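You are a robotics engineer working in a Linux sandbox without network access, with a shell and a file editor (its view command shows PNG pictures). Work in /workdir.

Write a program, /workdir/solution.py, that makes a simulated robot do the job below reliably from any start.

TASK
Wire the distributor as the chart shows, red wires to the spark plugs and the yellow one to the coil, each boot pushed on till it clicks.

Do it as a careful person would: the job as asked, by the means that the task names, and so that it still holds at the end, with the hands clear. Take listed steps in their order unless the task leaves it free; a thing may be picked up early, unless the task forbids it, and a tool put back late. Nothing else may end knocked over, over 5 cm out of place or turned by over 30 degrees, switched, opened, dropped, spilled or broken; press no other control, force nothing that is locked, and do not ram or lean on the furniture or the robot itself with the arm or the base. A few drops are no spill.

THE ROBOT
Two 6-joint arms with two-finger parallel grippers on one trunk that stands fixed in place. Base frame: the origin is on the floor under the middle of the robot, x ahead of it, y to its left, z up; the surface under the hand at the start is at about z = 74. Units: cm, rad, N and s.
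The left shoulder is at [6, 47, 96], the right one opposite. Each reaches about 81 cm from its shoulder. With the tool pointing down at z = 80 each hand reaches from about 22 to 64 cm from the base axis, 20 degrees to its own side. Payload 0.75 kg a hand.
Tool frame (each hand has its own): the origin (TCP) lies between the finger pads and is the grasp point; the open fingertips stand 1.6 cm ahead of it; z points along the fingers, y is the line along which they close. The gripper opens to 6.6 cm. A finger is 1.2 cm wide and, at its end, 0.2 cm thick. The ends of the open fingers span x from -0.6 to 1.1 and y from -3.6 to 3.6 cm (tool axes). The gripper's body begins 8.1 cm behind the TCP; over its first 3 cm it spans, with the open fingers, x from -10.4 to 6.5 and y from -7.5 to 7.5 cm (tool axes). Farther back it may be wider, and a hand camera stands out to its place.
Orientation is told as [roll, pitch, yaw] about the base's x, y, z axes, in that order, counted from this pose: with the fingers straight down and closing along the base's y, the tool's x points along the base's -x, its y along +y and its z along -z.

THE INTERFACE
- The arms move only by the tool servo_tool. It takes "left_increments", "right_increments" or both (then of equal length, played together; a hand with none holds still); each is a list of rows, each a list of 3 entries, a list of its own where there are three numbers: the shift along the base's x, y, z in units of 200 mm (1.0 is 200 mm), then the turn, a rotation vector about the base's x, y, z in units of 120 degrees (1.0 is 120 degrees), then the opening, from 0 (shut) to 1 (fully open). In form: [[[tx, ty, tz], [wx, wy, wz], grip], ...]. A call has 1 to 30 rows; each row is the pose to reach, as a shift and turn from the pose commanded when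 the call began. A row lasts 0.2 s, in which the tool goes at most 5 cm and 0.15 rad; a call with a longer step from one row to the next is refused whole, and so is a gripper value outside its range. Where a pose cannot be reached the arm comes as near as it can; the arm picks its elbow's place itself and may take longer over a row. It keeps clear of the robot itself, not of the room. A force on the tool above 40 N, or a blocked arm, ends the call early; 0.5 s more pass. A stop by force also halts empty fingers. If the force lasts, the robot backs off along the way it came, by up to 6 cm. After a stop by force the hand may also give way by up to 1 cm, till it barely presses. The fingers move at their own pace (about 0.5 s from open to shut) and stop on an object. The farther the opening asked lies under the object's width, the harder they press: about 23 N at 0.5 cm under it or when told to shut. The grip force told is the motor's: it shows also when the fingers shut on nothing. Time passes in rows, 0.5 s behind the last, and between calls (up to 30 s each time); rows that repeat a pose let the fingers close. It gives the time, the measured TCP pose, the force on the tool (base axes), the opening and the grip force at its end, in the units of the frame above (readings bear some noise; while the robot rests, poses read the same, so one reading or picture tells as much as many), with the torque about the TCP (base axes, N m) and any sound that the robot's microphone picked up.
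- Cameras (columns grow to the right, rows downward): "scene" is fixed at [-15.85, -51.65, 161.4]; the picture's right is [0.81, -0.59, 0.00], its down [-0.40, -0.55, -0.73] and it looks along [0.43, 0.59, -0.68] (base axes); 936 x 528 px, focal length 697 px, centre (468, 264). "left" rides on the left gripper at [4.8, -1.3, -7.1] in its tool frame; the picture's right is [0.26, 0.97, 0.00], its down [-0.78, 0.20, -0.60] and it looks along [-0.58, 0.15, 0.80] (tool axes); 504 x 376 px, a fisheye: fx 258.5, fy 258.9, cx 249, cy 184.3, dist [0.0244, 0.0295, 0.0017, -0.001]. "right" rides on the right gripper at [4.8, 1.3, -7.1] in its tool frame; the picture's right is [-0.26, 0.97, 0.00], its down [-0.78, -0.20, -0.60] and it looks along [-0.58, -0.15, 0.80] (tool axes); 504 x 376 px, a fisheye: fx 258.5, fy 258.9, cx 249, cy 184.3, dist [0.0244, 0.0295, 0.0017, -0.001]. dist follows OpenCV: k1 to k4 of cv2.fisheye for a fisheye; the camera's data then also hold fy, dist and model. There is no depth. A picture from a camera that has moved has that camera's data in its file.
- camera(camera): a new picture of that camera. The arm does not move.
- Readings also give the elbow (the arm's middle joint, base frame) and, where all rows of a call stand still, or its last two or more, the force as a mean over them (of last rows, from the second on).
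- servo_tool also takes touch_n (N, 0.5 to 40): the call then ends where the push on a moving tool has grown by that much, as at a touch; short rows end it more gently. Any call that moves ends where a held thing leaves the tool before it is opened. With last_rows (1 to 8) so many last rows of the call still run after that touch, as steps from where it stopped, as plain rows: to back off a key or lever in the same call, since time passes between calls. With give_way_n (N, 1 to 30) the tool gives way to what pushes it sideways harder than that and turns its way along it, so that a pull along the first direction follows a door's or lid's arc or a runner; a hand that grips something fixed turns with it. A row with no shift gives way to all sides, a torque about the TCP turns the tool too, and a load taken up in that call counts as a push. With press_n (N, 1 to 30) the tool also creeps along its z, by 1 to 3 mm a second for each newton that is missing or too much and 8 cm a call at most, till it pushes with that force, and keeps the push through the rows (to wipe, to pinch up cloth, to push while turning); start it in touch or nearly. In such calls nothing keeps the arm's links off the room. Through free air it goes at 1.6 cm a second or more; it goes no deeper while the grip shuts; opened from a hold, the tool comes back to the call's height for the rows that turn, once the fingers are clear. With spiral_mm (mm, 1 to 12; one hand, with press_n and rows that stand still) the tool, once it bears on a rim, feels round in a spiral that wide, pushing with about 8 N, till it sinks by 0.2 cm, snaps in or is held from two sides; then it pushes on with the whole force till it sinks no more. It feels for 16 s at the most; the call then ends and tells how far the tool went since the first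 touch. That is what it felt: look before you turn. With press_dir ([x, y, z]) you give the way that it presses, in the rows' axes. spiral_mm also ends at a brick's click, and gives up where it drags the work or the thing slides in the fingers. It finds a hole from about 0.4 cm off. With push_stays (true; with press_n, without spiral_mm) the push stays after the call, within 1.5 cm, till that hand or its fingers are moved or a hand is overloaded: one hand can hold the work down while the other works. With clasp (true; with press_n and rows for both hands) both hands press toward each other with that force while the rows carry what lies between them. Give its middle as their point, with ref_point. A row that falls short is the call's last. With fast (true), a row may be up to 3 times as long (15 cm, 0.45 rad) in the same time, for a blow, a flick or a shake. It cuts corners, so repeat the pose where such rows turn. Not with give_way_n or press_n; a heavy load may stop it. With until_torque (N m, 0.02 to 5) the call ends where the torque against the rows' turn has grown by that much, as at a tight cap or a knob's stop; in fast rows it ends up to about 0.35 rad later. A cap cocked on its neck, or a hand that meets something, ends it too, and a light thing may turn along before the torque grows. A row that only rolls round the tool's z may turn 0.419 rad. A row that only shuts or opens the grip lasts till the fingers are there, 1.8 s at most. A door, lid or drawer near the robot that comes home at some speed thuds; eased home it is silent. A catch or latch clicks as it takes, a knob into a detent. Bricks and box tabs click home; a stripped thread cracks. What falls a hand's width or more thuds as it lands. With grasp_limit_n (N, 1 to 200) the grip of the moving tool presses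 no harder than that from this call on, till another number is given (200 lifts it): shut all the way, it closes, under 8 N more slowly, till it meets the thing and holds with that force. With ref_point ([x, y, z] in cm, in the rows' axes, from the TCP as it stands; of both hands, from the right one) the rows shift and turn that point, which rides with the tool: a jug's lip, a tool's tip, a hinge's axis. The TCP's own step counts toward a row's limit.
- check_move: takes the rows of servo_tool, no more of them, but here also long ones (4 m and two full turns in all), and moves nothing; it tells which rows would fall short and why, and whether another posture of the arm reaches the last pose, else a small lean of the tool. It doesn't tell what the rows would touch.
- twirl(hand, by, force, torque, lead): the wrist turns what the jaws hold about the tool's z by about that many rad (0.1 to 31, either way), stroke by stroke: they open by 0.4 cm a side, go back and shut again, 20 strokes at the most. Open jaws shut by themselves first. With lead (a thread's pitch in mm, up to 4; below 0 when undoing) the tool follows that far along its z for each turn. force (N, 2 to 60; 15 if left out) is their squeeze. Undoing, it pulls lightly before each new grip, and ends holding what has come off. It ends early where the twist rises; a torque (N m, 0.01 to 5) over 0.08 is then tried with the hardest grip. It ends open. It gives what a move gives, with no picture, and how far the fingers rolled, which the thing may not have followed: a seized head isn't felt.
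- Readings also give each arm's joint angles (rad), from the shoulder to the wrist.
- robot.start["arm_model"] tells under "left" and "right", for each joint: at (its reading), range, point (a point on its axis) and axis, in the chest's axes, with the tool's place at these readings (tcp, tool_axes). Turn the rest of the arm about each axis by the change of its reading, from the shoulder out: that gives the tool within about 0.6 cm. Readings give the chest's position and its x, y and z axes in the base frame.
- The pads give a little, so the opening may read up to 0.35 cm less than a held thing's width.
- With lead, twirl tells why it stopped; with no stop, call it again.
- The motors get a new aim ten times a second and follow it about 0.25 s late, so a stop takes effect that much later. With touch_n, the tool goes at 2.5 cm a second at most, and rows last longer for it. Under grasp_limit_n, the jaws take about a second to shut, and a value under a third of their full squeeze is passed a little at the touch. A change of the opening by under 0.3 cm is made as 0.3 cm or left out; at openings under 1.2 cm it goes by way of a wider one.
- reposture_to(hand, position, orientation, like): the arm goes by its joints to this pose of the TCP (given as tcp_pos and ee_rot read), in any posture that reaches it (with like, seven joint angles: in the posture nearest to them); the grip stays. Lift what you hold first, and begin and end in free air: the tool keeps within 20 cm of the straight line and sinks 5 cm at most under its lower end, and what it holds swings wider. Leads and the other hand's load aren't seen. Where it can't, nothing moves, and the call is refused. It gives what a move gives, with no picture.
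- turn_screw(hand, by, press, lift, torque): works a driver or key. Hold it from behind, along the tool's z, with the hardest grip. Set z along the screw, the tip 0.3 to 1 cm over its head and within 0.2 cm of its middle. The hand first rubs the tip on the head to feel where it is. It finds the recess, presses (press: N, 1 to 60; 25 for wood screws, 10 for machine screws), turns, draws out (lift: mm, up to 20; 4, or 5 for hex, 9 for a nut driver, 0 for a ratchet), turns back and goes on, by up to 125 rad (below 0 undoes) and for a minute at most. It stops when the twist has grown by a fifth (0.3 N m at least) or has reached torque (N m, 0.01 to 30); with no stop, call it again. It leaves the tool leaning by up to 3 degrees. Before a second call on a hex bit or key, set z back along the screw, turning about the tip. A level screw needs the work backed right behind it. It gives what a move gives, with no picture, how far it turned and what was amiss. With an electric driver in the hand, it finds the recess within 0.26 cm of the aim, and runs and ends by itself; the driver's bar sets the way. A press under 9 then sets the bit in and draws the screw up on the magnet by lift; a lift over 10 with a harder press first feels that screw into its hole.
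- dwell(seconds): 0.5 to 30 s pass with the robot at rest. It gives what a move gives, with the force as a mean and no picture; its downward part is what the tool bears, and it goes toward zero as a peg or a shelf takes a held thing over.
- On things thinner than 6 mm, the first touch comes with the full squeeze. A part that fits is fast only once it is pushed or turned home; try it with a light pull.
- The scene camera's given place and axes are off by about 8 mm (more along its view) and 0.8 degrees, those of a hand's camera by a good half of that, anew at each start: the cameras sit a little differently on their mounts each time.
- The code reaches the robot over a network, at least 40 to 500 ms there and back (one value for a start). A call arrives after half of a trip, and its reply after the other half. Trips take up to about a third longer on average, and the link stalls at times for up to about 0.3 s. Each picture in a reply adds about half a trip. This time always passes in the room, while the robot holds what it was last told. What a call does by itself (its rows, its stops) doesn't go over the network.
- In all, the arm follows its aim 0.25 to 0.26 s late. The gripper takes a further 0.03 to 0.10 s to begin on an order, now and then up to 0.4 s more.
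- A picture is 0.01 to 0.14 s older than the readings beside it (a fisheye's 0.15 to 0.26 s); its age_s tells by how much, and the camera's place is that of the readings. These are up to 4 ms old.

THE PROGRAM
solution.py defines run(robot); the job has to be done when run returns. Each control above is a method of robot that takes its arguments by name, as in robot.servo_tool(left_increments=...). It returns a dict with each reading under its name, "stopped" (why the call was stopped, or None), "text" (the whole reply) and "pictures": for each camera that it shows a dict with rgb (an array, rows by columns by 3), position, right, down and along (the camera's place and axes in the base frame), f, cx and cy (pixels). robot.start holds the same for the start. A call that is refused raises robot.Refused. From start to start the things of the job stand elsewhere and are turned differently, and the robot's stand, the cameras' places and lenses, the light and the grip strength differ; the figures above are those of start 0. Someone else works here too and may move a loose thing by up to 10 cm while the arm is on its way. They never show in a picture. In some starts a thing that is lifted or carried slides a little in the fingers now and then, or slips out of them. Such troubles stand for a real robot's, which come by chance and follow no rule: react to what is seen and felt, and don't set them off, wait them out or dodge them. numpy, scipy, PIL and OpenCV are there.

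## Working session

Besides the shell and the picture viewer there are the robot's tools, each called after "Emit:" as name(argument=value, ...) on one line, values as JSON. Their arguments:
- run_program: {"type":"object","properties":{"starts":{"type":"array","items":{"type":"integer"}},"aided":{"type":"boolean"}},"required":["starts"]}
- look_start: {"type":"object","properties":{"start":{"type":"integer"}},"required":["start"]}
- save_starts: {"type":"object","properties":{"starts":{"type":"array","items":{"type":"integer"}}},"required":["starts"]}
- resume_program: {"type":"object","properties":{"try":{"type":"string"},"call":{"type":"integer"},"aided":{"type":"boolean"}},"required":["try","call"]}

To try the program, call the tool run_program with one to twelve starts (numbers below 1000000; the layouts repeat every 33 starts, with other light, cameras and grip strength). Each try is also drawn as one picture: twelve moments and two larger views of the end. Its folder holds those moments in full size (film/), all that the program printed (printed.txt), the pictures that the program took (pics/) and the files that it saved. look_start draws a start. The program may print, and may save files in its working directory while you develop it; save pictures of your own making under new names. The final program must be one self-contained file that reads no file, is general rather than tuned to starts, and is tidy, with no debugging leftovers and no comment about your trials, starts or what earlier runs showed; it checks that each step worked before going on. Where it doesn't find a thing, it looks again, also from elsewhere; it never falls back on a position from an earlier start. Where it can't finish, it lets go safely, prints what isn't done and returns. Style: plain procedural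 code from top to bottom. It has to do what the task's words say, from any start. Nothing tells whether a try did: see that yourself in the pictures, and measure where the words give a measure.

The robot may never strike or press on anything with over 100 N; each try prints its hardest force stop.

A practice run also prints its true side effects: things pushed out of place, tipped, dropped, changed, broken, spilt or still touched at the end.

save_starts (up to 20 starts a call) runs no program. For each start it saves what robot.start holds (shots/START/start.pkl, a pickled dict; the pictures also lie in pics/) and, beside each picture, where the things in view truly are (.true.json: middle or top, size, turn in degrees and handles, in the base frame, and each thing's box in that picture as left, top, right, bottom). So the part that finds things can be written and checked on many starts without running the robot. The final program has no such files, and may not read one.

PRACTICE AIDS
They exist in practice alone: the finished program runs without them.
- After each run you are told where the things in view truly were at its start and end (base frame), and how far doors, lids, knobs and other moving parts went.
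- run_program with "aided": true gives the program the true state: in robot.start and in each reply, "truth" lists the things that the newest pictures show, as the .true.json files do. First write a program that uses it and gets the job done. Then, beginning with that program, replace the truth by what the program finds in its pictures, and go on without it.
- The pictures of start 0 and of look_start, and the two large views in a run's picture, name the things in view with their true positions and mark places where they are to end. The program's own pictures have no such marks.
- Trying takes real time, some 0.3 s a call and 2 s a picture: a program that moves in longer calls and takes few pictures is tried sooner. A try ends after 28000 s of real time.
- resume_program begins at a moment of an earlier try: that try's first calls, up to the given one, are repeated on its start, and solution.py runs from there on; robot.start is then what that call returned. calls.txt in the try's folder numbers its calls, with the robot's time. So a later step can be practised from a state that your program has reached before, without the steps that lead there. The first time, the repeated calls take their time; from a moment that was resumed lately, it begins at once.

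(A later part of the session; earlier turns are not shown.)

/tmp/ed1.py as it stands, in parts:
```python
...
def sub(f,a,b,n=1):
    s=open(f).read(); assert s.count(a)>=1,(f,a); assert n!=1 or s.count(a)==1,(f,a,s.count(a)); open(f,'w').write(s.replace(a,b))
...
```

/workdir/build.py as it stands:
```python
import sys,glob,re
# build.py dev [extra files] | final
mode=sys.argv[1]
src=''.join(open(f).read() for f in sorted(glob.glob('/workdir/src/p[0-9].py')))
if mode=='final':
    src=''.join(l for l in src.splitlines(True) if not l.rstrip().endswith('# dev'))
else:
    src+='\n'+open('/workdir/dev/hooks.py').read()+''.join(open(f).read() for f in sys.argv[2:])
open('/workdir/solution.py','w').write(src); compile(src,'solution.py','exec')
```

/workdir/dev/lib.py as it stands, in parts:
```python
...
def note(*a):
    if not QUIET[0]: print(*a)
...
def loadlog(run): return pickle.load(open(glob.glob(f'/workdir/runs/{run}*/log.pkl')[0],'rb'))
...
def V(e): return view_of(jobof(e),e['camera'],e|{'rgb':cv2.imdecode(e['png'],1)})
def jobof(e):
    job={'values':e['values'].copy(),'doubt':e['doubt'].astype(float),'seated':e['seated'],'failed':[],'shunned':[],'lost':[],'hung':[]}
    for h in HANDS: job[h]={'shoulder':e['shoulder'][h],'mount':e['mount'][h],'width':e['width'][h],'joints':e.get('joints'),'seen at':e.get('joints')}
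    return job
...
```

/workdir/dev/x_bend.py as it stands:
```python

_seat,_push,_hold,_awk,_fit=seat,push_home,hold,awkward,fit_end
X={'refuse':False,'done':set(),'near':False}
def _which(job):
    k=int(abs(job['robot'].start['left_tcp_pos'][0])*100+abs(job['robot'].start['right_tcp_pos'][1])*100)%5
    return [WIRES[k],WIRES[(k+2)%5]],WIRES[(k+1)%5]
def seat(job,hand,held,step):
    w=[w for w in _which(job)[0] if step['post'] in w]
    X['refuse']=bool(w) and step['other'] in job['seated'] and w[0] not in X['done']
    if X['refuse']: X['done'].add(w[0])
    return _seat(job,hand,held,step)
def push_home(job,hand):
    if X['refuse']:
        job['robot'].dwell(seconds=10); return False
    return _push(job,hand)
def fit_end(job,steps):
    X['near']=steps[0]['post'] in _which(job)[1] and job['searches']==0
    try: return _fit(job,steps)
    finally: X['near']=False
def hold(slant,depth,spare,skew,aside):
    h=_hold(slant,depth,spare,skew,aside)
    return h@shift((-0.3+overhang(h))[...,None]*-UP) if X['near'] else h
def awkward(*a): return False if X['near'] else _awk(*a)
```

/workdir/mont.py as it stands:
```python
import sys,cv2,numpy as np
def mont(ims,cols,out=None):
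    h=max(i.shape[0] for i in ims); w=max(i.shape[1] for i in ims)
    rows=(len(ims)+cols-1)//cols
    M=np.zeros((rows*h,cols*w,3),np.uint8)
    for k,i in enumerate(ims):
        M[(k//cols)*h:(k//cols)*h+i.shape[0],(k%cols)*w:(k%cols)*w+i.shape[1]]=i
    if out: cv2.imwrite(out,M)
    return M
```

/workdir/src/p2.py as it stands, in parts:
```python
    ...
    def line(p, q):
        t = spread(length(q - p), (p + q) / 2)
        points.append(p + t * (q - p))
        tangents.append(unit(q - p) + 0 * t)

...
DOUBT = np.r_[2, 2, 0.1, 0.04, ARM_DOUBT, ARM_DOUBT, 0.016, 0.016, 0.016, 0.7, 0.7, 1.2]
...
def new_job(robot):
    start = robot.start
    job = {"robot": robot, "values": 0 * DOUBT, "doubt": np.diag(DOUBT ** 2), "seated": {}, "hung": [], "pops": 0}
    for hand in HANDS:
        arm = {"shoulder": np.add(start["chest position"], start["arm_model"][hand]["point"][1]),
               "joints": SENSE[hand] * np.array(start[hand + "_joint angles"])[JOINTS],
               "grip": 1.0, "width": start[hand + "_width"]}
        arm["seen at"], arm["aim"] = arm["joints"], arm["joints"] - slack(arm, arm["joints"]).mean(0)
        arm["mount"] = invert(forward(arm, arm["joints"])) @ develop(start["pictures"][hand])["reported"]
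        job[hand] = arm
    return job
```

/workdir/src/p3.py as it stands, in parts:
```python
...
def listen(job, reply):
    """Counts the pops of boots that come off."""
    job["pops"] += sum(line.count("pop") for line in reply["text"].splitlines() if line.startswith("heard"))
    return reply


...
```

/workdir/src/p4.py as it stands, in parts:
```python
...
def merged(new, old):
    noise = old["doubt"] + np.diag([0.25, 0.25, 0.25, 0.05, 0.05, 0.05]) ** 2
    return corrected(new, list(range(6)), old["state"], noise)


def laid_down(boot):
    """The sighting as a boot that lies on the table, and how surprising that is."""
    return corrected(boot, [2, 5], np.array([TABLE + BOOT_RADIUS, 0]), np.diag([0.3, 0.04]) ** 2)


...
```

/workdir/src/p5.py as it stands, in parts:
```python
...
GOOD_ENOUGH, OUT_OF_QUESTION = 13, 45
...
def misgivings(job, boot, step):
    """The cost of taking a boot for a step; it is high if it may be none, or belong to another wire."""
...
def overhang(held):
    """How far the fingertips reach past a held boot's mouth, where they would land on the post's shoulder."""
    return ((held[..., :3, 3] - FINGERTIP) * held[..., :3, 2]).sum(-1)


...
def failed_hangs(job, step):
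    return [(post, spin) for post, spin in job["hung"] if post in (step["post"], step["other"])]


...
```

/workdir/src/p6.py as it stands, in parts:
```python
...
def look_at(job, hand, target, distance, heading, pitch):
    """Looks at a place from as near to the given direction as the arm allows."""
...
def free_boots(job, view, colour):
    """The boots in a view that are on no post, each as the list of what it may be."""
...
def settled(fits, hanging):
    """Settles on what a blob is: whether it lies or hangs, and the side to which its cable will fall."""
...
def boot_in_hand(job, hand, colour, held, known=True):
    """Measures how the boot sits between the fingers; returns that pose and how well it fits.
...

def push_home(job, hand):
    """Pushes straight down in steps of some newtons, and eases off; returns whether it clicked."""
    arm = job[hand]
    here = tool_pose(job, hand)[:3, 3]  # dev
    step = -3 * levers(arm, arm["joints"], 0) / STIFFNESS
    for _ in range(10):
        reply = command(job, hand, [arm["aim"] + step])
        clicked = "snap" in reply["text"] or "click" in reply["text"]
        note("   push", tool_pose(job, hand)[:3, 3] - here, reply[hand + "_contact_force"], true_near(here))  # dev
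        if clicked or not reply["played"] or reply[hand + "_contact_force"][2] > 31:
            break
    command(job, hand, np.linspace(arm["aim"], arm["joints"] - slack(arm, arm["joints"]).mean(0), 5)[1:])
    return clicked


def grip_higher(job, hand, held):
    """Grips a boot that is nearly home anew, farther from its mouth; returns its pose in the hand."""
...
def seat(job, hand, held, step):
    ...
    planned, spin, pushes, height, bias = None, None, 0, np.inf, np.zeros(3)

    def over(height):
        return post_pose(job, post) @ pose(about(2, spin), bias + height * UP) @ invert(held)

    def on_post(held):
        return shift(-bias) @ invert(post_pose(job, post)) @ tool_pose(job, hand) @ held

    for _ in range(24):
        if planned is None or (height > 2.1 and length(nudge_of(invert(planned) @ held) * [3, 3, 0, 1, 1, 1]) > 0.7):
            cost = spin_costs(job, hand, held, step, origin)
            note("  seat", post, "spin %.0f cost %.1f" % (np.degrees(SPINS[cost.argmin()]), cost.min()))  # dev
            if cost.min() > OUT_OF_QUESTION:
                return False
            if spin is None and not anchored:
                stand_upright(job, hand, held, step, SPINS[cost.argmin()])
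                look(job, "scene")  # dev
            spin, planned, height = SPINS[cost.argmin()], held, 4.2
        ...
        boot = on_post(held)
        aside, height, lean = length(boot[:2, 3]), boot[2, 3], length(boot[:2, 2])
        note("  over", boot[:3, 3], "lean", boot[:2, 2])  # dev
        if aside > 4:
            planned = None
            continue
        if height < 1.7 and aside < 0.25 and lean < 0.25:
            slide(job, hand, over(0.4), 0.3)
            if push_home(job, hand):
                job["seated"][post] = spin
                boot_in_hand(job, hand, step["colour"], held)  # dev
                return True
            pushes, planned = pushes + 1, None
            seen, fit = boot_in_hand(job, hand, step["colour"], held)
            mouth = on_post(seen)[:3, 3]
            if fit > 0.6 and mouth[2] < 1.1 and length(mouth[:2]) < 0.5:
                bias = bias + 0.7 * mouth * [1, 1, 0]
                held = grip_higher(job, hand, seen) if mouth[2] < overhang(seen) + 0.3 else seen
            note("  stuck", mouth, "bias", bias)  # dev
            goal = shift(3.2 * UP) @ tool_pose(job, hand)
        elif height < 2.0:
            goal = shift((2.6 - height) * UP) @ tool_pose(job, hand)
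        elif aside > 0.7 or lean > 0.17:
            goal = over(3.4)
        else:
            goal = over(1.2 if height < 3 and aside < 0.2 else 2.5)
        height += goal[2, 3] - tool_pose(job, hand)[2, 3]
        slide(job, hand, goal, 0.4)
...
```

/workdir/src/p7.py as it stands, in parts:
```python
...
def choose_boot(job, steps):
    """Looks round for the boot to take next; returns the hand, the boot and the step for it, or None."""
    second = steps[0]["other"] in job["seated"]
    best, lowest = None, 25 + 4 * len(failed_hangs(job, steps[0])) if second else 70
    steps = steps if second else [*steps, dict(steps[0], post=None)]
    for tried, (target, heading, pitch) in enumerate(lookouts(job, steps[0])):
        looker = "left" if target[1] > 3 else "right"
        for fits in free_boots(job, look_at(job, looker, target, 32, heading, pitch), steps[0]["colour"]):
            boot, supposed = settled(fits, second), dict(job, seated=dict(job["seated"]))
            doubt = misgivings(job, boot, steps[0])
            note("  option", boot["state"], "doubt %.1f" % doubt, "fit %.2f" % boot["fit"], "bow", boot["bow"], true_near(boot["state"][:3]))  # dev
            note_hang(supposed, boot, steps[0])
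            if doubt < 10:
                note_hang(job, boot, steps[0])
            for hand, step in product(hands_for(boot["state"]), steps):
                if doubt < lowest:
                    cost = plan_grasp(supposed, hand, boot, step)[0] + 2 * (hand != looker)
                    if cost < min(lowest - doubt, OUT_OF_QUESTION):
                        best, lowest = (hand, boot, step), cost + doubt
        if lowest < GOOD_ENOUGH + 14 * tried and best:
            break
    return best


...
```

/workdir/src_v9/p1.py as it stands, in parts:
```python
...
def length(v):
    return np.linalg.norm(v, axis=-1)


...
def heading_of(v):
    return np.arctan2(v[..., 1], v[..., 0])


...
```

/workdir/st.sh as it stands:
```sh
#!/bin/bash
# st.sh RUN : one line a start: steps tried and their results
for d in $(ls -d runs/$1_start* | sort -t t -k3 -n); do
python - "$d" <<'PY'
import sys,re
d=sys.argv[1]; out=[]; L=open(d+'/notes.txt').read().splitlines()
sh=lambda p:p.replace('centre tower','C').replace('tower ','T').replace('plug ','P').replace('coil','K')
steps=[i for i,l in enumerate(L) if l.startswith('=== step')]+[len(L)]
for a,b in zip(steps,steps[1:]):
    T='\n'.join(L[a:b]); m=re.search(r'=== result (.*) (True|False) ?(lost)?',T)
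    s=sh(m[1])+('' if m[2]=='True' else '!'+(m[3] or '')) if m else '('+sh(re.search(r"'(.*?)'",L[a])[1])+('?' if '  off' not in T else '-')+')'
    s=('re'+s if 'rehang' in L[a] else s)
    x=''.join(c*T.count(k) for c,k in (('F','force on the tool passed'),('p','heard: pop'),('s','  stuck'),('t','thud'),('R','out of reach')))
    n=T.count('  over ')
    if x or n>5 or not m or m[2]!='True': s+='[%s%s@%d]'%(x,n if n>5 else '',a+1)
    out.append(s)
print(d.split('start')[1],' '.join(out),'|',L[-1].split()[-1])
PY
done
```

```bash
cd /workdir && cat > /tmp/e.py <<'EOF'
exec(open('/tmp/ed1.py').read())
sub('src/p2.py','''    job = {"robot": robot, "values": 0 * DOUBT, "doubt": np.diag(DOUBT ** 2), "seated": {}, "hung": [], "pops": 0}
''','''    job = {"robot": robot, "values": 0 * DOUBT, "doubt": np.diag(DOUBT ** 2),
           "seated": {}, "hung": [], "clicks": 0, "pops": 0}
''')
sub('src/p3.py','''    """Counts the pops of boots that come off."""
    job["pops"] += sum(line.count("pop") for line in reply["text"].splitlines() if line.startswith("heard"))
''','''    """Counts the clicks of boots that go home, and the pops of boots that come off."""
    heard = " ".join(line for line in reply["text"].splitlines() if line.startswith("heard"))
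    job["clicks"] += heard.count("snap") + heard.count("click")
    job["pops"] += heard.count("pop")
''')
sub('src/p4.py','''def laid_down(boot):''','''def narrowed(fits, earlier):
    """What a blob may be, as far as it agrees with sightings from other places."""
    matches = [merged(new, old) for new in fits for old in earlier]
    return [boot for boot, surprise in matches if surprise < 16] or fits


def laid_down(boot):''')
sub('src/p7.py','''    best, lowest = None, 25 + 4 * len(failed_hangs(job, steps[0])) if second else 70
''','''    best, earlier, lowest = None, [], 25 + 4 * len(failed_hangs(job, steps[0])) if second else 70
''')
sub('src/p7.py','''        for fits in free_boots(job, look_at(job, looker, target, 32, heading, pitch), steps[0]["colour"]):
            boot, supposed = settled(fits, second), dict(job, seated=dict(job["seated"]))
''','''        blobs = free_boots(job, look_at(job, looker, target, 32, heading, pitch), steps[0]["colour"])
        for fits in blobs:
            boot, supposed = settled(narrowed(fits, earlier), second), dict(job, seated=dict(job["seated"]))
''')
sub('src/p7.py','''        if lowest < GOOD_ENOUGH + 14 * tried and best:
            break
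''','''        if lowest < GOOD_ENOUGH + 14 * tried and best:
            break
        earlier += [s for fits in blobs for s in fits if second and s["fit"] > 0.8]
''')
sub('src/p6.py','''    """Pushes straight down in steps of some newtons, and eases off; returns whether it clicked."""''','''    """Pushes straight down in steps of some newtons till it clicks, and eases off."""''')
sub('src/p6.py','''        clicked = "snap" in reply["text"] or "click" in reply["text"]
''','')
sub('src/p6.py','''        if clicked or not reply["played"]''','''        if job["clicks"] or not reply["played"]''')
sub('src/p6.py','''.mean(0), 5)[1:])
    return clicked
''','''.mean(0), 5)[1:])
''')
sub('src/p6.py','''    for _ in range(24):
        if planned is None''','''    job["clicks"] = 0
    if length(on_post(held)[:3, 3]) < 1:
        push_home(job, hand)
        boot = on_post(boot_in_hand(job, hand, step["colour"], held)[0])
        note("  already on", boot[:3, 3], job["clicks"])  # dev
        if job["clicks"] or boot[2, 3] < 0.2:
            job["seated"][post] = heading_of(boot[:3, 0])
            return True
    for _ in range(24):
        if planned is None''')
sub('src/p6.py','''            if push_home(job, hand):
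                job["seated"][post] = spin
                boot_in_hand(job, hand, step["colour"], held)  # dev
                return True
            pushes, planned = pushes + 1, None
            seen, fit = boot_in_hand(job, hand, step["colour"], held)
            mouth = on_post(seen)[:3, 3]
            if fit > 0.6 and mouth[2] < 1.1 and length(mouth[:2]) < 0.5:
                bias = bias + 0.7 * mouth * [1, 1, 0]
                held = grip_higher(job, hand, seen) if mouth[2] < overhang(seen) + 0.3 else seen
            note("  stuck", mouth, "bias", bias)  # dev
''','''            push_home(job, hand)
            seen, fit = boot_in_hand(job, hand, step["colour"], held)
            mouth, pushes, planned = on_post(seen)[:3, 3], pushes + 1, None
            if not job["clicks"] and fit > 0.6 and mouth[2] < 1.1 and length(mouth[:2]) < 0.5:
                bias = bias + 0.7 * mouth * [1, 1, 0]
                held = grip_higher(job, hand, seen) if mouth[2] < overhang(seen) + 0.3 else seen
            if job["clicks"]:
                note("  home", mouth)  # dev
                job["seated"][post] = spin
                return True
            note("  stuck", mouth, "bias", bias)  # dev
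''')
sub('dev/x_bend.py','''        job['robot'].dwell(seconds=10); return False''','''        job['robot'].dwell(seconds=10); job['clicks']=0; return''')
EOF
python /tmp/e.py; cat > /tmp/t1.py <<'EOF'
exec(open('/workdir/dev/lib.py').read())
L=loadlog('034_start315')
earlier=[]
for e in L:
    if 493<=e['call']<=524 and e['camera']!='scene':
        job=jobof(e); v=V(e); v['pose']=e['pose']
        print(e['call'])
        blobs=free_boots(job,v,'red')
        step={'colour':'red','post':'tower 4','other':'plug 4','side':'right'}
        for f in blobs:
            n=narrowed(f,earlier); b=settled(n,True)
            print('  F',f[0]['state'],round(f[0]['fit'],2), len(n), n is not f, b['state'],b['lies'],round(misgivings(job,b,step),1), np.round(sorted([merged(a,o)[1] for a in f for o in earlier])[:4],1))
        earlier += [s for fits in blobs for s in fits if s["fit"] > 0.8]
EOF
python /tmp/t1.py; for r in 029 030 031 033; do ./st.sh $r | sort -n | grep -o "[^ ]*\[[^]]*p[^]]*\]" | tr '\n' ' '; echo; done
```

```text
495
  F [ 33.45 -18.87  72.85   0.35   0.84  -0.41] 0.99 2 False [ 33.45 -18.87  72.85   0.35   0.84  -0.41] True 118.5 []
497
  F [ 31.35 -19.03  73.93  -0.09   0.27   0.96] 0.99 1 True [ 32.55 -20.27  76.34  -0.03   0.21   1.04] False 8.5 [ 3.8 26.5 41.9 58.7]
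499
  F [ 36.18 -21.7   70.49   0.94  -0.14  -0.3 ] 0.97 2 True [ 32.82 -20.29  76.57   0.02   0.19   1.13] False 7.5 [ 7.3  7.9 33.8 41.9]
501
  F [ 31.19 -18.92  74.04  -0.59   0.79   0.14] 0.98 6 True [ 31.14 -18.86  73.86  -0.59   0.8    0.11] True 119.4 [0.2 0.8 4.  7.7]
  F [25.97  3.04 78.64 -0.22  0.96 -0.15] 0.67 2 False [26.5   2.39 79.09  0.61 -0.35  0.71] False 65.1 [348.  371.4 385.3 404.5]
504
  F [ 34.72 -20.15  74.41   0.95   0.27   0.17] 1.0 4 True [ 32.58 -20.31  76.36  -0.03   0.19   1.05] False 8.5 [2.6 3.1 3.2 4.4]
506
509
511
513
  F [54.88 37.7  73.35 -1.   -0.01 -0.04] 0.97 2 False [54.88 37.7  73.35 -1.   -0.01 -0.04] True 231.8 [10360.6 10885.8 12118.4 13641.8]
  F [50.54 33.6  72.58 -0.24 -0.05 -0.97] 0.97 2 False [50.18 33.63 73.18 -1.   -0.01 -0.03] True 183.9 [12912.5 14187.5 14651.  14955.1]
515
517
  F [18.77 34.27 73.86  0.95 -0.15  0.28] 0.99 2 False [18.77 34.27 73.86  0.95 -0.15  0.28] True 238.7 [2376.2 2398.5 2736.6 2850.1]
  F [23.3  36.69 75.97  0.6  -0.47  0.64] 0.98 2 False [23.3  36.69 75.97  0.6  -0.47  0.64] True 223.7 [1288.8 1423.7 1548.2 1723.6]
519
  F [53.74 38.22 74.02 -0.65  0.43 -0.63] 1.0 2 True [53.52 37.62 74.84 -0.95 -0.01 -0.  ] True 244.8 [ 1.5  7.2 22.  23.1]
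  F [23.58 37.08 75.45  0.96 -0.15  0.25] 0.97 1 True [23.18 37.76 74.45  0.84 -0.11  0.18] True 267.9 [ 12.4  20.4 236.7 242.8]
  F [19.7  32.62 76.71  0.97 -0.1   0.21] 0.94 3 True [18.86 33.63 75.01  0.91  0.04 -0.02] True 253.0 [ 1.2  4.2 13.5 19.8]
  F [48.22 32.51 77.07 -0.84 -0.27  0.48] 0.94 1 True [49.01 33.85 74.77 -0.86 -0.    0.  ] True 201.1 [11.1 17.1 26.9 28.2]
  F [39.97  4.65 81.6   0.72 -0.62 -0.3 ] 0.68 2 False [39.76  4.97 82.7   0.58 -0.34  0.74] False 70.3 [1168.6 1227.2 1361.8 1374.8]
521
523
  F [54.51 38.13 73.7  -1.   -0.   -0.01] 0.97 6 True [53.63 37.68 74.63 -1.01 -0.01 -0.  ] True 243.6 [0.7 1.1 5.4 7.5]
  F [49.   33.85 74.53 -1.   -0.    0.01] 0.97 4 True [49.02 33.78 74.71 -0.91  0.   -0.  ] True 196.6 [ 0.6  9.2 15.6 15.7]
  F [43.55  4.9  92.12 -0.44  0.33 -0.83] 0.74 2 False [43.55  4.9  92.12 -0.44  0.33 -0.83] False 29.3 [501.6 508.6 512.  515.5]
  F [46.57  1.66 86.82 -0.39  0.2  -0.9 ] 0.67 2 False [46.57  1.66 86.82 -0.39  0.2  -0.9 ] False 36.6 [421.  421.2 438.2 444.2]
  F [44.56  4.23 94.66  0.21 -0.09  0.97] 0.65 2 False [44.56  4.23 94.66  0.21 -0.09  0.97] False 38.9 [421.6 434.9 513.1 526.9]
reP4[p@444] reK![pssst10@645] reK[p@670] 
reT4[p@400] reP4[p@412] reP4[p@572] reT4[p@397] 

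reK[p@570] reK[p@756] reK[p@945] reK[p@1089] reP4[p@613] reP4[p@768] reP4[p@939] reP4[p@1088] reP4[p@1250] 
```

```bash
cd /workdir && sed -i "s/'lost':\[\],'hung':\[\]}/'lost':[],'hung':[],'clicks':0,'pops':0}/" dev/lib.py && python build.py dev && ./st.sh 033 | sort -n | cut -c1-250
```

```text
297 P3 T3 T4!lost[@227] T4!lost[@285] (T4-)[@336] T4 P4 K C T2 P2 T1 P1 | 389
298 T3 P3 T4 P4 C K T2 P2[FFs7@646] T1 P1 | 363
299 T3 P3 T4 P4 K C T2 P2 T1 P1 | 344
300 P3 T3 T4 P4 K (C?)[@498] reK[p@570] (C-)[R@643] (C?)[@682] reK[p@756] (C-)[@829] (C?)[@865] reK[p@945] (C?)[@1020] reK[p@1089] (C?)[@1164] T2 P2 P1 T1 | 634
301 P3 T3 T4 P4 K C T2 P2 T1 P1 | 343
302 P3 T3 T4 P4 C K T2 P2 P1 (T1-)[@826] T1 | 361
303 T3 P3 T4 P4 K C T2 P2 T1 P1 | 341
304 P3 T3 T4 P4 K C T2 P2 T1 P1 | 342
305 T3 P3 T4 P4 K C T2 P2 P1!lost[@687] P1 T1 | 354
306 T3 P3 P4 T4 K C T2 P2 T1 P1 | 356
307 T3 P3 P4 T4![sss9@317] (T4?)[@516] reP4[p@613] (T4?)[@688] reP4[p@768] (T4?)[@853] reP4[p@939] (T4?)[@1014] reP4[p@1088] (T4?)[@1165] reP4[p@1250] (T4?)[@1325] K C T2 P2 T1 P1 | 760
308 T3 P3 T4 P4 K C T2 P2 T1 P1 | 346
```

Emit:
run_program(starts=[300,307,316,317,318,319,320,321,322,323,324,325], aided=true)

```text
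start 300: the program ran to its end; ended at 661 s after 355 calls; force stops 0; side effects: none; picture: runs/035_start300/film.png
truly, at the start (base frame, cm): red plug wire middle [37.9, 40.7, 74.4]; red boot middle [22.9, 39.8, 74.9], turned -96.0 degrees; red boot middle [52.5, 36.8, 74.9], turned -96.0 degrees; red plug wire middle [36.0, 46.1, 74.4]; red boot middle [21.1, 44.0, 74.9], turned -91.0 degrees; red boot middle [50.9, 43.4, 74.9], turned -91.0 degrees; red plug wire middle [36.5, 55.3, 74.4]; red boot middle [21.4, 54.1, 74.9], turned -95.0 degrees; red boot middle [51.1, 51.7, 74.9], turned -95.0 degrees; red plug wire middle [44.2, -9.9, 74.4]; red boot middle [29.3, -7.8, 74.9], turned -89.0 degrees; red boot middle [59.1, -7.1, 74.9], turned -89.0 degrees; yellow coil wire middle [37.7, -21.4, 74.4]; yellow boot middle [22.9, -24.4, 74.9], turned -69.0 degrees; yellow boot middle [50.8, -13.9, 74.9], turned -69.0 degrees; float middle [40.0, -77.5, 75.4], turned -90.0 degrees
truly, at the end (base frame, cm): red plug wire middle [38.4, 14.5, 94.6]; red boot middle [42.7, 11.0, 85.5], turned -45.0 degrees; red boot middle [34.0, 17.6, 86.9], turned 130.0 degrees; red plug wire middle [35.4, 23.2, 93.7]; red boot middle [28.9, 17.6, 86.9], turned -138.0 degrees; red boot middle [42.7, 26.9, 85.5], turned -12.0 degrees; red plug wire middle [35.0, 17.7, 93.5]; red boot middle [28.9, 12.4, 86.9], turned -85.0 degrees; red boot middle [42.7, 19.0, 85.5], turned -16.0 degrees; red plug wire middle [37.7, 7.1, 94.2]; red boot middle [34.0, 12.5, 87.0], turned -65.0 degrees; red boot middle [42.7, 3.0, 85.5], turned 146.0 degrees; yellow coil wire middle [32.1, 9.2, 96.2]; yellow boot middle [31.6, 15.1, 88.1], turned -70.0 degrees; yellow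 boot middle [31.0, 2.5, 87.9], turned 112.0 degrees

start 307: the program ran to its end; ended at 755 s after 346 calls; force stops 1, the hardest at 40 N; side effects: none; picture: runs/035_start307/film.png
truly, at the start (base frame, cm): red plug wire middle [44.4, 34.7, 74.4]; red boot middle [29.4, 33.8, 74.9], turned -95.0 degrees; red boot middle [59.0, 30.9, 74.9], turned -95.0 degrees; red plug wire middle [43.9, 43.0, 74.4]; red boot middle [28.9, 42.0, 74.9], turned -95.0 degrees; red boot middle [58.5, 39.2, 74.9], turned -95.0 degrees; red plug wire middle [41.2, 49.9, 74.4]; red boot middle [26.2, 50.9, 74.9], turned -103.0 degrees; red boot middle [55.2, 44.2, 74.9], turned -103.0 degrees; red plug wire middle [45.2, -15.2, 74.4]; red boot middle [30.8, -10.6, 74.9], turned -99.0 degrees; red boot middle [60.3, -15.0, 74.9], turned -99.0 degrees; yellow coil wire middle [41.3, -25.3, 74.4]; yellow boot middle [26.4, -22.9, 74.9], turned -90.0 degrees; yellow boot middle [56.2, -22.9, 74.9], turned -90.0 degrees
truly, at the end (base frame, cm): red plug wire middle [42.3, 7.8, 94.3]; red boot middle [39.1, 12.6, 86.9], turned 101.0 degrees; red boot middle [47.7, 5.9, 85.5], turned -51.0 degrees; red plug wire middle [40.4, 11.6, 93.7]; red boot middle [33.9, 7.4, 86.9], turned -66.0 degrees; red boot middle [47.7, 14.0, 85.5], turned 80.0 degrees; red plug wire middle [39.8, 19.0, 93.4]; red boot middle [33.9, 12.6, 86.9], turned -84.0 degrees; red boot middle [47.7, 22.0, 85.5], turned -3.0 degrees; red plug wire middle [42.2, 1.0, 93.9]; red boot middle [39.1, 7.4, 86.9], turned -66.0 degrees; red boot middle [47.7, -2.0, 85.5], turned -158.0 degrees; yellow coil wire middle [38.0, 4.6, 95.8]; yellow boot middle [36.5, 10.0, 88.1], turned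 -38.0 degrees; yellow boot middle [36.0, -2.5, 87.9], turned 119.0 degrees

start 316: the program ran to its end; ended at 669 s after 343 calls; force stops 0; side effects: none; picture: runs/035_start316/film.png
truly, at the start (base frame, cm): red plug wire middle [41.9, 35.6, 74.4]; red boot middle [26.8, 35.2, 74.9], turned -98.0 degrees; red boot middle [56.4, 31.2, 74.9], turned -98.0 degrees; red plug wire middle [43.4, 42.4, 74.4]; red boot middle [28.4, 41.5, 74.9], turned -96.0 degrees; red boot middle [58.0, 38.5, 74.9], turned -96.0 degrees; red plug wire middle [43.2, 51.4, 74.4]; red boot middle [28.2, 50.7, 74.9], turned -97.0 degrees; red boot middle [57.8, 47.3, 74.9], turned -97.0 degrees; red plug wire middle [55.7, -16.4, 74.4]; red boot middle [40.7, -14.8, 74.9], turned -86.0 degrees; red boot middle [70.4, -12.9, 74.9], turned -86.0 degrees; yellow coil wire middle [46.4, -23.4, 74.4]; yellow boot middle [31.5, -21.2, 74.9], turned -89.0 degrees; yellow boot middle [61.3, -20.7, 74.9], turned -89.0 degrees
truly, at the end (base frame, cm): red plug wire middle [43.4, 8.8, 94.5]; red boot middle [39.1, 12.6, 86.9], turned 109.0 degrees; red boot middle [47.7, 6.0, 85.5], turned -79.0 degrees; red plug wire middle [39.8, 13.0, 93.5]; red boot middle [33.9, 7.4, 86.9], turned -76.0 degrees; red boot middle [47.7, 14.1, 85.5], turned -13.0 degrees; red plug wire middle [39.7, 19.3, 93.3]; red boot middle [33.9, 12.6, 86.9], turned -85.0 degrees; red boot middle [47.7, 22.0, 85.5], turned -16.0 degrees; red plug wire middle [43.3, 1.9, 94.3]; red boot middle [39.1, 7.4, 86.9], turned -53.0 degrees; red boot middle [47.7, -2.1, 85.5], turned 141.0 degrees; yellow coil wire middle [35.7, 4.2, 96.2]; yellow boot middle [36.3, 10.1, 88.2], turned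 -78.0 degrees; yellow boot middle [36.0, -2.5, 87.9], turned 119.0 degrees

start 317: the program ran to its end; ended at 658 s after 337 calls; force stops 0; side effects: none; picture: runs/035_start317/film.png
truly, at the start (base frame, cm): red plug wire middle [40.1, 35.3, 74.4]; red boot middle [25.7, 30.9, 74.9], turned -82.0 degrees; red boot middle [55.2, 34.8, 74.9], turned -82.0 degrees; red plug wire middle [41.7, 43.3, 74.4]; red boot middle [26.9, 40.5, 74.9], turned -89.0 degrees; red boot middle [56.7, 41.2, 74.9], turned -89.0 degrees; red plug wire middle [44.5, 51.0, 74.4]; red boot middle [29.4, 51.3, 74.9], turned -100.0 degrees; red boot middle [58.7, 45.9, 74.9], turned -100.0 degrees; red plug wire middle [47.4, -15.7, 74.4]; red boot middle [32.6, -12.9, 74.9], turned -91.0 degrees; red boot middle [62.4, -13.5, 74.9], turned -91.0 degrees; yellow coil wire middle [42.9, -21.0, 74.4]; yellow boot middle [28.4, -16.7, 74.9], turned -97.0 degrees; yellow boot middle [57.9, -20.5, 74.9], turned -97.0 degrees
truly, at the end (base frame, cm): red plug wire middle [39.8, 12.5, 93.5]; red boot middle [33.9, 7.4, 86.9], turned -67.0 degrees; red boot middle [47.7, 14.0, 85.5], turned -12.0 degrees; red plug wire middle [42.5, 8.0, 94.4]; red boot middle [39.1, 12.6, 86.9], turned 101.0 degrees; red boot middle [47.7, 6.0, 85.5], turned -49.0 degrees; red plug wire middle [39.7, 19.2, 93.3]; red boot middle [33.9, 12.6, 86.9], turned -77.0 degrees; red boot middle [47.7, 22.0, 85.5], turned -23.0 degrees; red plug wire middle [43.1, 1.9, 94.3]; red boot middle [39.1, 7.4, 86.9], turned -74.0 degrees; red boot middle [47.7, -2.0, 85.5], turned 128.0 degrees; yellow coil wire middle [35.8, 3.8, 96.2]; yellow boot middle [36.5, 10.0, 88.1], turned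 -84.0 degrees; yellow boot middle [36.0, -2.6, 87.9], turned 115.0 degrees

start 318: the program ran to its end; ended at 933 s after 446 calls; force stops 0; side effects: none; picture: runs/035_start318/film.png
truly, at the start (base frame, cm): red plug wire middle [39.8, 25.4, 74.4]; red boot middle [25.3, 21.2, 74.9], turned -83.0 degrees; red boot middle [54.9, 24.9, 74.9], turned -83.0 degrees; red plug wire middle [50.1, 28.7, 75.1]; red boot middle [35.4, 32.0, 74.9], turned -111.0 degrees; red boot middle [63.1, 21.3, 74.9], turned -111.0 degrees; red plug wire middle [46.9, 42.6, 74.4]; red boot middle [32.9, 37.0, 74.9], turned -77.0 degrees; red boot middle [62.0, 43.6, 74.9], turned -77.0 degrees; red plug wire middle [46.9, -25.1, 74.4]; red boot middle [32.0, -22.3, 74.9], turned -91.0 degrees; red boot middle [61.8, -23.0, 74.9], turned -91.0 degrees; yellow coil wire middle [43.4, -34.1, 74.4]; yellow boot middle [28.3, -33.4, 74.9], turned -83.0 degrees; yellow boot middle [57.9, -29.9, 74.9], turned -83.0 degrees
truly, at the end (base frame, cm): red plug wire middle [45.9, -0.5, 93.9]; red boot middle [39.2, 2.7, 87.0], turned 97.0 degrees; red boot middle [47.7, -4.0, 85.5], turned 157.0 degrees; red plug wire middle [40.5, 2.4, 93.6]; red boot middle [33.9, -2.6, 86.9], turned -89.0 degrees; red boot middle [47.8, 3.8, 85.6], turned -13.0 degrees; red plug wire middle [39.7, 9.2, 93.3]; red boot middle [33.9, 2.6, 86.9], turned -80.0 degrees; red boot middle [47.7, 12.1, 85.5], turned -3.0 degrees; red plug wire middle [44.7, -7.3, 94.2]; red boot middle [39.0, -2.5, 86.9], turned -72.0 degrees; red boot middle [47.7, -12.2, 85.6], turned 97.0 degrees; yellow coil wire middle [36.7, -6.0, 96.2]; yellow boot middle [36.5, 0.0, 88.1], turned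 -89.0 degrees; yellow boot middle [36.0, -12.5, 87.9], turned 95.0 degrees

start 319: the program ran to its end; ended at 684 s after 366 calls; force stops 0; side effects: none; picture: runs/035_start319/film.png
truly, at the start (base frame, cm): red plug wire middle [53.3, 30.8, 74.4]; red boot middle [38.3, 30.0, 74.9], turned -96.0 degrees; red boot middle [67.9, 26.8, 74.9], turned -96.0 degrees; red plug wire middle [46.5, 36.5, 74.4]; red boot middle [31.6, 34.0, 74.9], turned -89.0 degrees; red boot middle [61.4, 34.2, 74.9], turned -90.0 degrees; red plug wire middle [49.1, 47.7, 74.4]; red boot middle [35.3, 41.5, 74.9], turned -75.0 degrees; red boot middle [64.1, 49.3, 74.9], turned -75.0 degrees; red plug wire middle [56.1, -18.9, 74.4]; red boot middle [41.1, -16.8, 74.9], turned -88.0 degrees; red boot middle [70.9, -15.9, 74.9], turned -88.0 degrees; yellow coil wire middle [55.7, -31.2, 74.4]; yellow boot middle [41.0, -27.9, 74.9], turned -94.0 degrees; yellow boot middle [70.7, -29.7, 74.9], turned -93.0 degrees
truly, at the end (base frame, cm): red plug wire middle [44.8, 7.5, 93.5]; red boot middle [38.9, 2.4, 86.9], turned -66.0 degrees; red boot middle [52.7, 8.9, 85.5], turned -13.0 degrees; red plug wire middle [46.8, 2.7, 94.0]; red boot middle [52.7, 1.0, 85.5], turned 14.0 degrees; red boot middle [44.1, 7.7, 86.9], turned 29.0 degrees; red plug wire middle [44.6, 14.1, 93.3]; red boot middle [38.9, 7.6, 86.9], turned -70.0 degrees; red boot middle [52.7, 17.0, 85.5], turned -16.0 degrees; red plug wire middle [48.4, -2.6, 94.4]; red boot middle [44.1, 2.5, 86.9], turned -68.0 degrees; red boot middle [52.7, -7.0, 85.5], turned 125.0 degrees; yellow coil wire middle [40.0, -1.2, 96.0]; yellow boot middle [41.5, 5.0, 88.1], turned -107.0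 degrees; yellow boot middle [41.0, -7.5, 87.9], turned 117.0 degrees

start 320: the program ran to its end; ended at 731 s after 372 calls; force stops 0; side effects: none; picture: runs/035_start320/film.png
truly, at the start (base frame, cm): red plug wire middle [37.6, 30.8, 74.4]; red boot middle [22.7, 28.4, 74.9], turned -90.0 degrees; red boot middle [52.5, 28.5, 74.9], turned -90.0 degrees; red plug wire middle [37.1, 37.3, 74.4]; red boot middle [22.1, 35.7, 74.9], turned -93.0 degrees; red boot middle [51.9, 34.0, 74.9], turned -93.0 degrees; red plug wire middle [37.6, 45.7, 74.4]; red boot middle [23.3, 41.2, 74.9], turned -82.0 degrees; red boot middle [52.7, 45.5, 74.9], turned -82.0 degrees; red plug wire middle [44.4, -18.3, 74.4]; red boot middle [29.6, -14.0, 74.9], turned -92.0 degrees; red boot middle [59.7, -19.8, 74.9], turned -108.0 degrees; yellow coil wire middle [49.4, -19.2, 75.0]; yellow boot middle [39.1, -30.5, 74.9], turned 127.0 degrees; yellow boot middle [62.3, -11.1, 74.9], turned 133.0 degrees; wiring chart middle [68.3, 40.6, 87.3], turned -87.0 degrees
truly, at the end (base frame, cm): red plug wire middle [38.3, 4.2, 94.6]; red boot middle [34.1, 7.7, 87.0], turned 99.0 degrees; red boot middle [42.7, 1.0, 85.5], turned -77.0 degrees; red plug wire middle [36.4, 6.1, 93.9]; red boot middle [28.9, 2.4, 86.9], turned -86.0 degrees; red boot middle [42.7, 9.1, 85.5], turned 99.0 degrees; red plug wire middle [36.6, 12.6, 93.6]; red boot middle [28.9, 7.6, 86.9], turned -86.0 degrees; red boot middle [42.7, 17.1, 85.5], turned 101.0 degrees; red plug wire middle [39.4, -0.7, 93.9]; red boot middle [34.1, 2.4, 86.9], turned 22.0 degrees; red boot middle [42.7, -7.1, 85.5], turned 138.0 degrees; yellow coil wire middle [32.0, -0.8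, 95.9]; yellow boot middle [31.0, -7.5, 87.9], turned 137.0 degrees; yellow boot middle [31.4, 5.1, 88.1], turned -26.0 degrees; wiring chart middle [68.3, 40.6, 87.3], turned -87.0 degrees

start 321: the program ran to its end; ended at 784 s after 339 calls; force stops 0; side effects: none; picture: runs/035_start321/film.png
truly, at the start (base frame, cm): red plug wire middle [36.7, 35.4, 74.4]; red boot middle [21.7, 34.1, 74.9], turned -94.0 degrees; red boot middle [51.4, 31.8, 74.9], turned -94.0 degrees; red plug wire middle [39.0, 40.9, 74.4]; red boot middle [24.0, 39.6, 74.9], turned -94.0 degrees; red boot middle [53.7, 37.4, 74.9], turned -94.0 degrees; red plug wire middle [40.4, 46.6, 74.4]; red boot middle [25.6, 43.6, 74.9], turned -88.0 degrees; red boot middle [55.4, 44.8, 74.9], turned -88.0 degrees; red plug wire middle [37.8, -17.1, 74.4]; red boot middle [23.1, -13.6, 74.9], turned -94.0 degrees; red boot middle [52.9, -15.7, 74.9], turned -94.0 degrees; yellow coil wire middle [41.2, -22.8, 74.4]; yellow boot middle [26.5, -19.4, 74.9], turned -94.0 degrees; yellow boot middle [56.2, -21.2, 74.9], turned -94.0 degrees
truly, at the end (base frame, cm): red plug wire middle [39.0, 10.0, 94.5]; red boot middle [42.7, 6.0, 85.5], turned -48.0 degrees; red boot middle [34.1, 12.6, 86.9], turned 139.0 degrees; red plug wire middle [35.8, 11.8, 93.9]; red boot middle [28.9, 7.4, 86.9], turned -77.0 degrees; red boot middle [42.7, 14.2, 85.6], turned 88.0 degrees; red plug wire middle [35.9, 18.2, 93.6]; red boot middle [28.9, 12.6, 86.9], turned -77.0 degrees; red boot middle [42.7, 22.2, 85.6], turned 89.0 degrees; red plug wire middle [38.1, 1.8, 94.3]; red boot middle [34.1, 7.5, 86.9], turned -57.0 degrees; red boot middle [42.7, -2.1, 85.6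], turned 144.0 degrees; yellow coil wire middle [32.1, 2.9, 96.1]; yellow boot middle [31.5, 10.0, 88.1], turned -83.0 degrees; yellow boot middle [31.0, -2.8, 88.0], turned 85.0 degrees; wiring chart middle [70.6, 48.1, 87.3], turned -87.0 degrees

start 322: the program ran to its end; ended at 692 s after 371 calls; force stops 0; side effects: none; picture: runs/035_start322/film.png
truly, at the start (base frame, cm): red plug wire middle [43.9, 39.7, 74.4]; red boot middle [29.2, 36.4, 74.9], turned -86.0 degrees; red boot middle [58.9, 38.2, 74.9], turned -86.0 degrees; red plug wire middle [41.2, 46.7, 74.4]; red boot middle [26.4, 43.8, 74.9], turned -88.0 degrees; red boot middle [56.2, 44.8, 74.9], turned -88.0 degrees; red plug wire middle [44.4, 53.4, 74.4]; red boot middle [29.4, 52.1, 74.9], turned -94.0 degrees; red boot middle [59.1, 49.9, 74.9], turned -94.0 degrees; red plug wire middle [49.6, -12.1, 74.4]; red boot middle [34.5, -10.5, 74.9], turned -87.0 degrees; red boot middle [64.3, -8.8, 74.9], turned -87.0 degrees; yellow coil wire middle [44.2, -18.3, 74.4]; yellow boot middle [29.0, -18.8, 74.9], turned -78.0 degrees; yellow boot middle [58.6, -13.5, 74.9], turned -82.0 degrees
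truly, at the end (base frame, cm): red plug wire middle [43.4, 13.8, 94.5]; red boot middle [47.8, 10.9, 85.6], turned -39.0 degrees; red boot middle [39.1, 17.6, 86.9], turned 119.0 degrees; red plug wire middle [40.8, 22.6, 93.8]; red boot middle [33.9, 17.5, 86.9], turned -146.0 degrees; red boot middle [47.7, 26.9, 85.5], turned -2.0 degrees; red plug wire middle [39.6, 17.4, 93.4]; red boot middle [33.9, 12.3, 86.9], turned -75.0 degrees; red boot middle [47.7, 19.0, 85.5], turned -11.0 degrees; red plug wire middle [43.7, 7.2, 94.4]; red boot middle [39.1, 12.4, 86.9], turned -67.0 degrees; red boot middle [47.7, 2.9, 85.5], turned 121.0 degrees; yellow coil wire middle [36.9, 9.4, 96.1]; yellow boot middle [36.5, 15.0, 88.1], turned -45.0 degrees; yellow boot middle [36.0, 2.5, 87.9], turned 128.0 degrees; booster middle [35.5, -77.5, 75.8], turned -20.0 degrees

start 323: the program ran to its end; ended at 683 s after 345 calls; force stops 0; side effects: none; picture: runs/035_start323/film.png
truly, at the start (base frame, cm): red plug wire middle [37.9, 34.3, 74.4]; red boot middle [22.8, 33.3, 74.9], turned -95.0 degrees; red boot middle [52.5, 30.5, 74.9], turned -95.0 degrees; red plug wire middle [37.5, 41.3, 74.4]; red boot middle [22.4, 41.0, 74.9], turned -98.0 degrees; red boot middle [51.9, 36.9, 74.9], turned -98.0 degrees; red plug wire middle [35.8, 48.8, 74.4]; red boot middle [20.8, 50.2, 74.9], turned -104.0 degrees; red boot middle [49.6, 42.8, 74.9], turned -104.0 degrees; red plug wire middle [46.8, -17.5, 74.4]; red boot middle [32.9, -11.5, 74.9], turned -104.0 degrees; red boot middle [61.8, -18.8, 74.9], turned -104.0 degrees; yellow coil wire middle [35.2, -22.1, 74.4]; yellow boot middle [21.2, -16.6, 74.9], turned -102.0 degrees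; yellow boot middle [50.3, -22.9, 74.9], turned -102.0 degrees; wiring chart middle [70.2, 37.6, 87.3], turned -87.0 degrees
truly, at the end (base frame, cm): red plug wire middle [38.5, 9.3, 94.6]; red boot middle [42.7, 6.0, 85.5], turned -56.0 degrees; red boot middle [34.1, 12.6, 86.9], turned 118.0 degrees; red plug wire middle [35.9, 11.3, 93.9]; red boot middle [28.9, 7.4, 86.9], turned -85.0 degrees; red boot middle [42.7, 14.0, 85.5], turned 81.0 degrees; red plug wire middle [35.5, 18.0, 93.6]; red boot middle [28.9, 12.6, 86.9], turned -81.0 degrees; red boot middle [42.8, 21.9, 85.6], turned 54.0 degrees; red plug wire middle [38.6, 2.4, 94.4]; red boot middle [34.1, 7.5, 86.9], turned -69.0 degrees; red boot middle [42.7, -2.0, 85.5], turned 120.0 degrees; yellow coil wire middle [32.3, 3.3, 96.1]; yellow boot middle [31.5, 10.0, 88.1], turned -88.0 degrees; yellow boot middle [31.0, -2.5, 87.9], turned 81.0 degrees

start 324: the program ran to its end; ended at 899 s after 456 calls; force stops 2, the hardest at 40 N; side effects: none; picture: runs/035_start324/film.png
truly, at the start (base frame, cm): red plug wire middle [40.1, 33.4, 74.4]; red boot middle [26.0, 28.1, 74.9], turned -79.0 degrees; red boot middle [55.2, 33.9, 74.9], turned -79.0 degrees; red plug wire middle [39.7, 41.3, 74.4]; red boot middle [24.7, 39.2, 74.9], turned -91.0 degrees; red boot middle [54.5, 38.6, 74.9], turned -91.0 degrees; red plug wire middle [42.4, 50.9, 74.4]; red boot middle [27.4, 52.0, 74.9], turned -103.0 degrees; red boot middle [56.4, 45.1, 74.9], turned -103.0 degrees; red plug wire middle [41.9, -16.9, 74.4]; red boot middle [27.0, -14.2, 74.9], turned -91.0 degrees; red boot middle [56.8, -14.6, 74.9], turned -91.0 degrees; yellow coil wire middle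 [56.7, -23.1, 74.4]; yellow boot middle [41.9, -26.0, 74.9], turned -70.0 degrees; yellow boot middle [69.8, -15.6, 74.9], turned -70.0 degrees
truly, at the end (base frame, cm): red plug wire middle [40.7, 12.3, 93.8]; red boot middle [33.9, 7.4, 86.9], turned -67.0 degrees; red boot middle [47.7, 13.9, 85.6], turned -33.0 degrees; red plug wire middle [42.8, 11.0, 93.3]; red boot middle [38.9, 12.6, 87.0], turned -129.0 degrees; red boot middle [47.8, 6.0, 85.5], turned -7.0 degrees; red plug wire middle [39.4, 18.9, 93.4]; red boot middle [33.9, 12.6, 86.9], turned -63.0 degrees; red boot middle [47.6, 21.8, 85.6], turned -39.0 degrees; red plug wire middle [42.3, 0.9, 93.8]; red boot middle [39.1, 7.4, 86.9], turned -75.0 degrees; red boot middle [47.8, -2.0, 85.5], turned -147.0 degrees; yellow coil wire middle [36.9, 3.3, 96.2]; yellow boot middle [36.5, 10.0, 88.1], turned -86.0 degrees; yellow boot middle [36.0, -2.6, 87.9], turned 90.0 degrees

start 325: the program ran to its end; ended at 765 s after 354 calls; force stops 0; side effects: none; picture: runs/035_start325/film.png
truly, at the start (base frame, cm): red plug wire middle [34.3, 23.4, 74.4]; red boot middle [20.1, 18.2, 74.9], turned -79.0 degrees; red boot middle [49.4, 23.9, 74.9], turned -79.0 degrees; red plug wire middle [37.2, 32.2, 74.4]; red boot middle [22.3, 29.7, 74.9], turned -89.0 degrees; red boot middle [52.1, 29.9, 74.9], turned -90.0 degrees; red plug wire middle [36.0, 41.0, 74.4]; red boot middle [21.8, 36.0, 74.9], turned -80.0 degrees; red boot middle [51.1, 41.3, 74.9], turned -80.0 degrees; red plug wire middle [44.5, -25.9, 74.8]; red boot middle [30.1, -21.9, 74.9], turned -97.0 degrees; red boot middle [59.7, -25.6, 74.9], turned -97.0 degrees; yellow coil wire middle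 [36.8, -31.2, 74.4]; yellow boot middle [21.7, -30.3, 74.9], turned -84.0 degrees; yellow boot middle [51.4, -27.3, 74.9], turned -84.0 degrees; wiring chart middle [70.9, 28.4, 87.3], turned -85.0 degrees
truly, at the end (base frame, cm): red plug wire middle [35.1, 2.0, 93.7]; red boot middle [28.9, -2.6, 86.9], turned -84.0 degrees; red boot middle [42.7, 4.0, 85.5], turned 27.0 degrees; red plug wire middle [36.8, -2.2, 94.0]; red boot middle [42.7, -4.1, 85.5], turned -35.0 degrees; red boot middle [34.1, 2.7, 86.9], turned 51.0 degrees; red plug wire middle [35.0, 9.1, 93.4]; red boot middle [29.0, 2.7, 87.0], turned -73.0 degrees; red boot middle [42.8, 11.9, 85.6], turned -21.0 degrees; red plug wire middle [38.4, -8.5, 94.1]; red boot middle [34.1, -2.5, 86.9], turned -82.0 degrees; red boot middle [42.7, -12.1, 85.5], turned 99.0 degrees; yellow coil wire middle [30.5, -6.5, 96.1]; yellow boot middle [31.5, 0.0, 88.1], turned -111.0 degrees; yellow boot middle [31.0, -12.5, 87.9], turned 95.0 degrees
```

```bash
cd /workdir; ./st.sh 035 | sort -n | cut -c1-250; ls runs/035_start324; cat runs/035_start3*/printed.txt | head; rm -rf src_v10; cp -r src src_v10
```

```text
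300 P3 T3 T4 P4 K C T2 P2 P1 T1 | 355
307 T3 P3[FF@152] P4 T4 K C T2 P2 T1 P1 | 346
316 T3 P3 T4 P4 K C T2 P2 T1 P1 | 343
317 T3 P3 T4 P4 K C T2 P2 T1 P1 | 337
318 T3!lost[t@60] T3 (P3?)[@238] reT3[p@330] P3 T4[6@487] P4 K C T2 P2 T1 P1 | 446
319 T3 P3 T4 P4 K C T2 P2 T1!lost[@714] T1 P1 | 366
320 T3 P3 aside P4 T4 K C T2 P2 T1 P1 | 372
321 P3 T3 T4 P4 C K T2 P2 T1 P1 | 339
322 P3 T3 T4!lost[@221] T4!lost[@282] T4 P4 K C T2 P2 P1 T1 | 371
323 P3 T3 T4 P4 C K T2 P2 T1 P1 | 345
324 P3 T3 P4 (T4?)[@330] reP4[FFFFp@449] T4 C K T2 P2 P1[s8@936] T1 | 456
325 T3 P3 T4 P4 C K T2 P2 T1!lost[t@720] T1 P1 | 354
calls.txt
film
film.png
log.pkl
notes.txt
pics
printed.txt
solution.py
```

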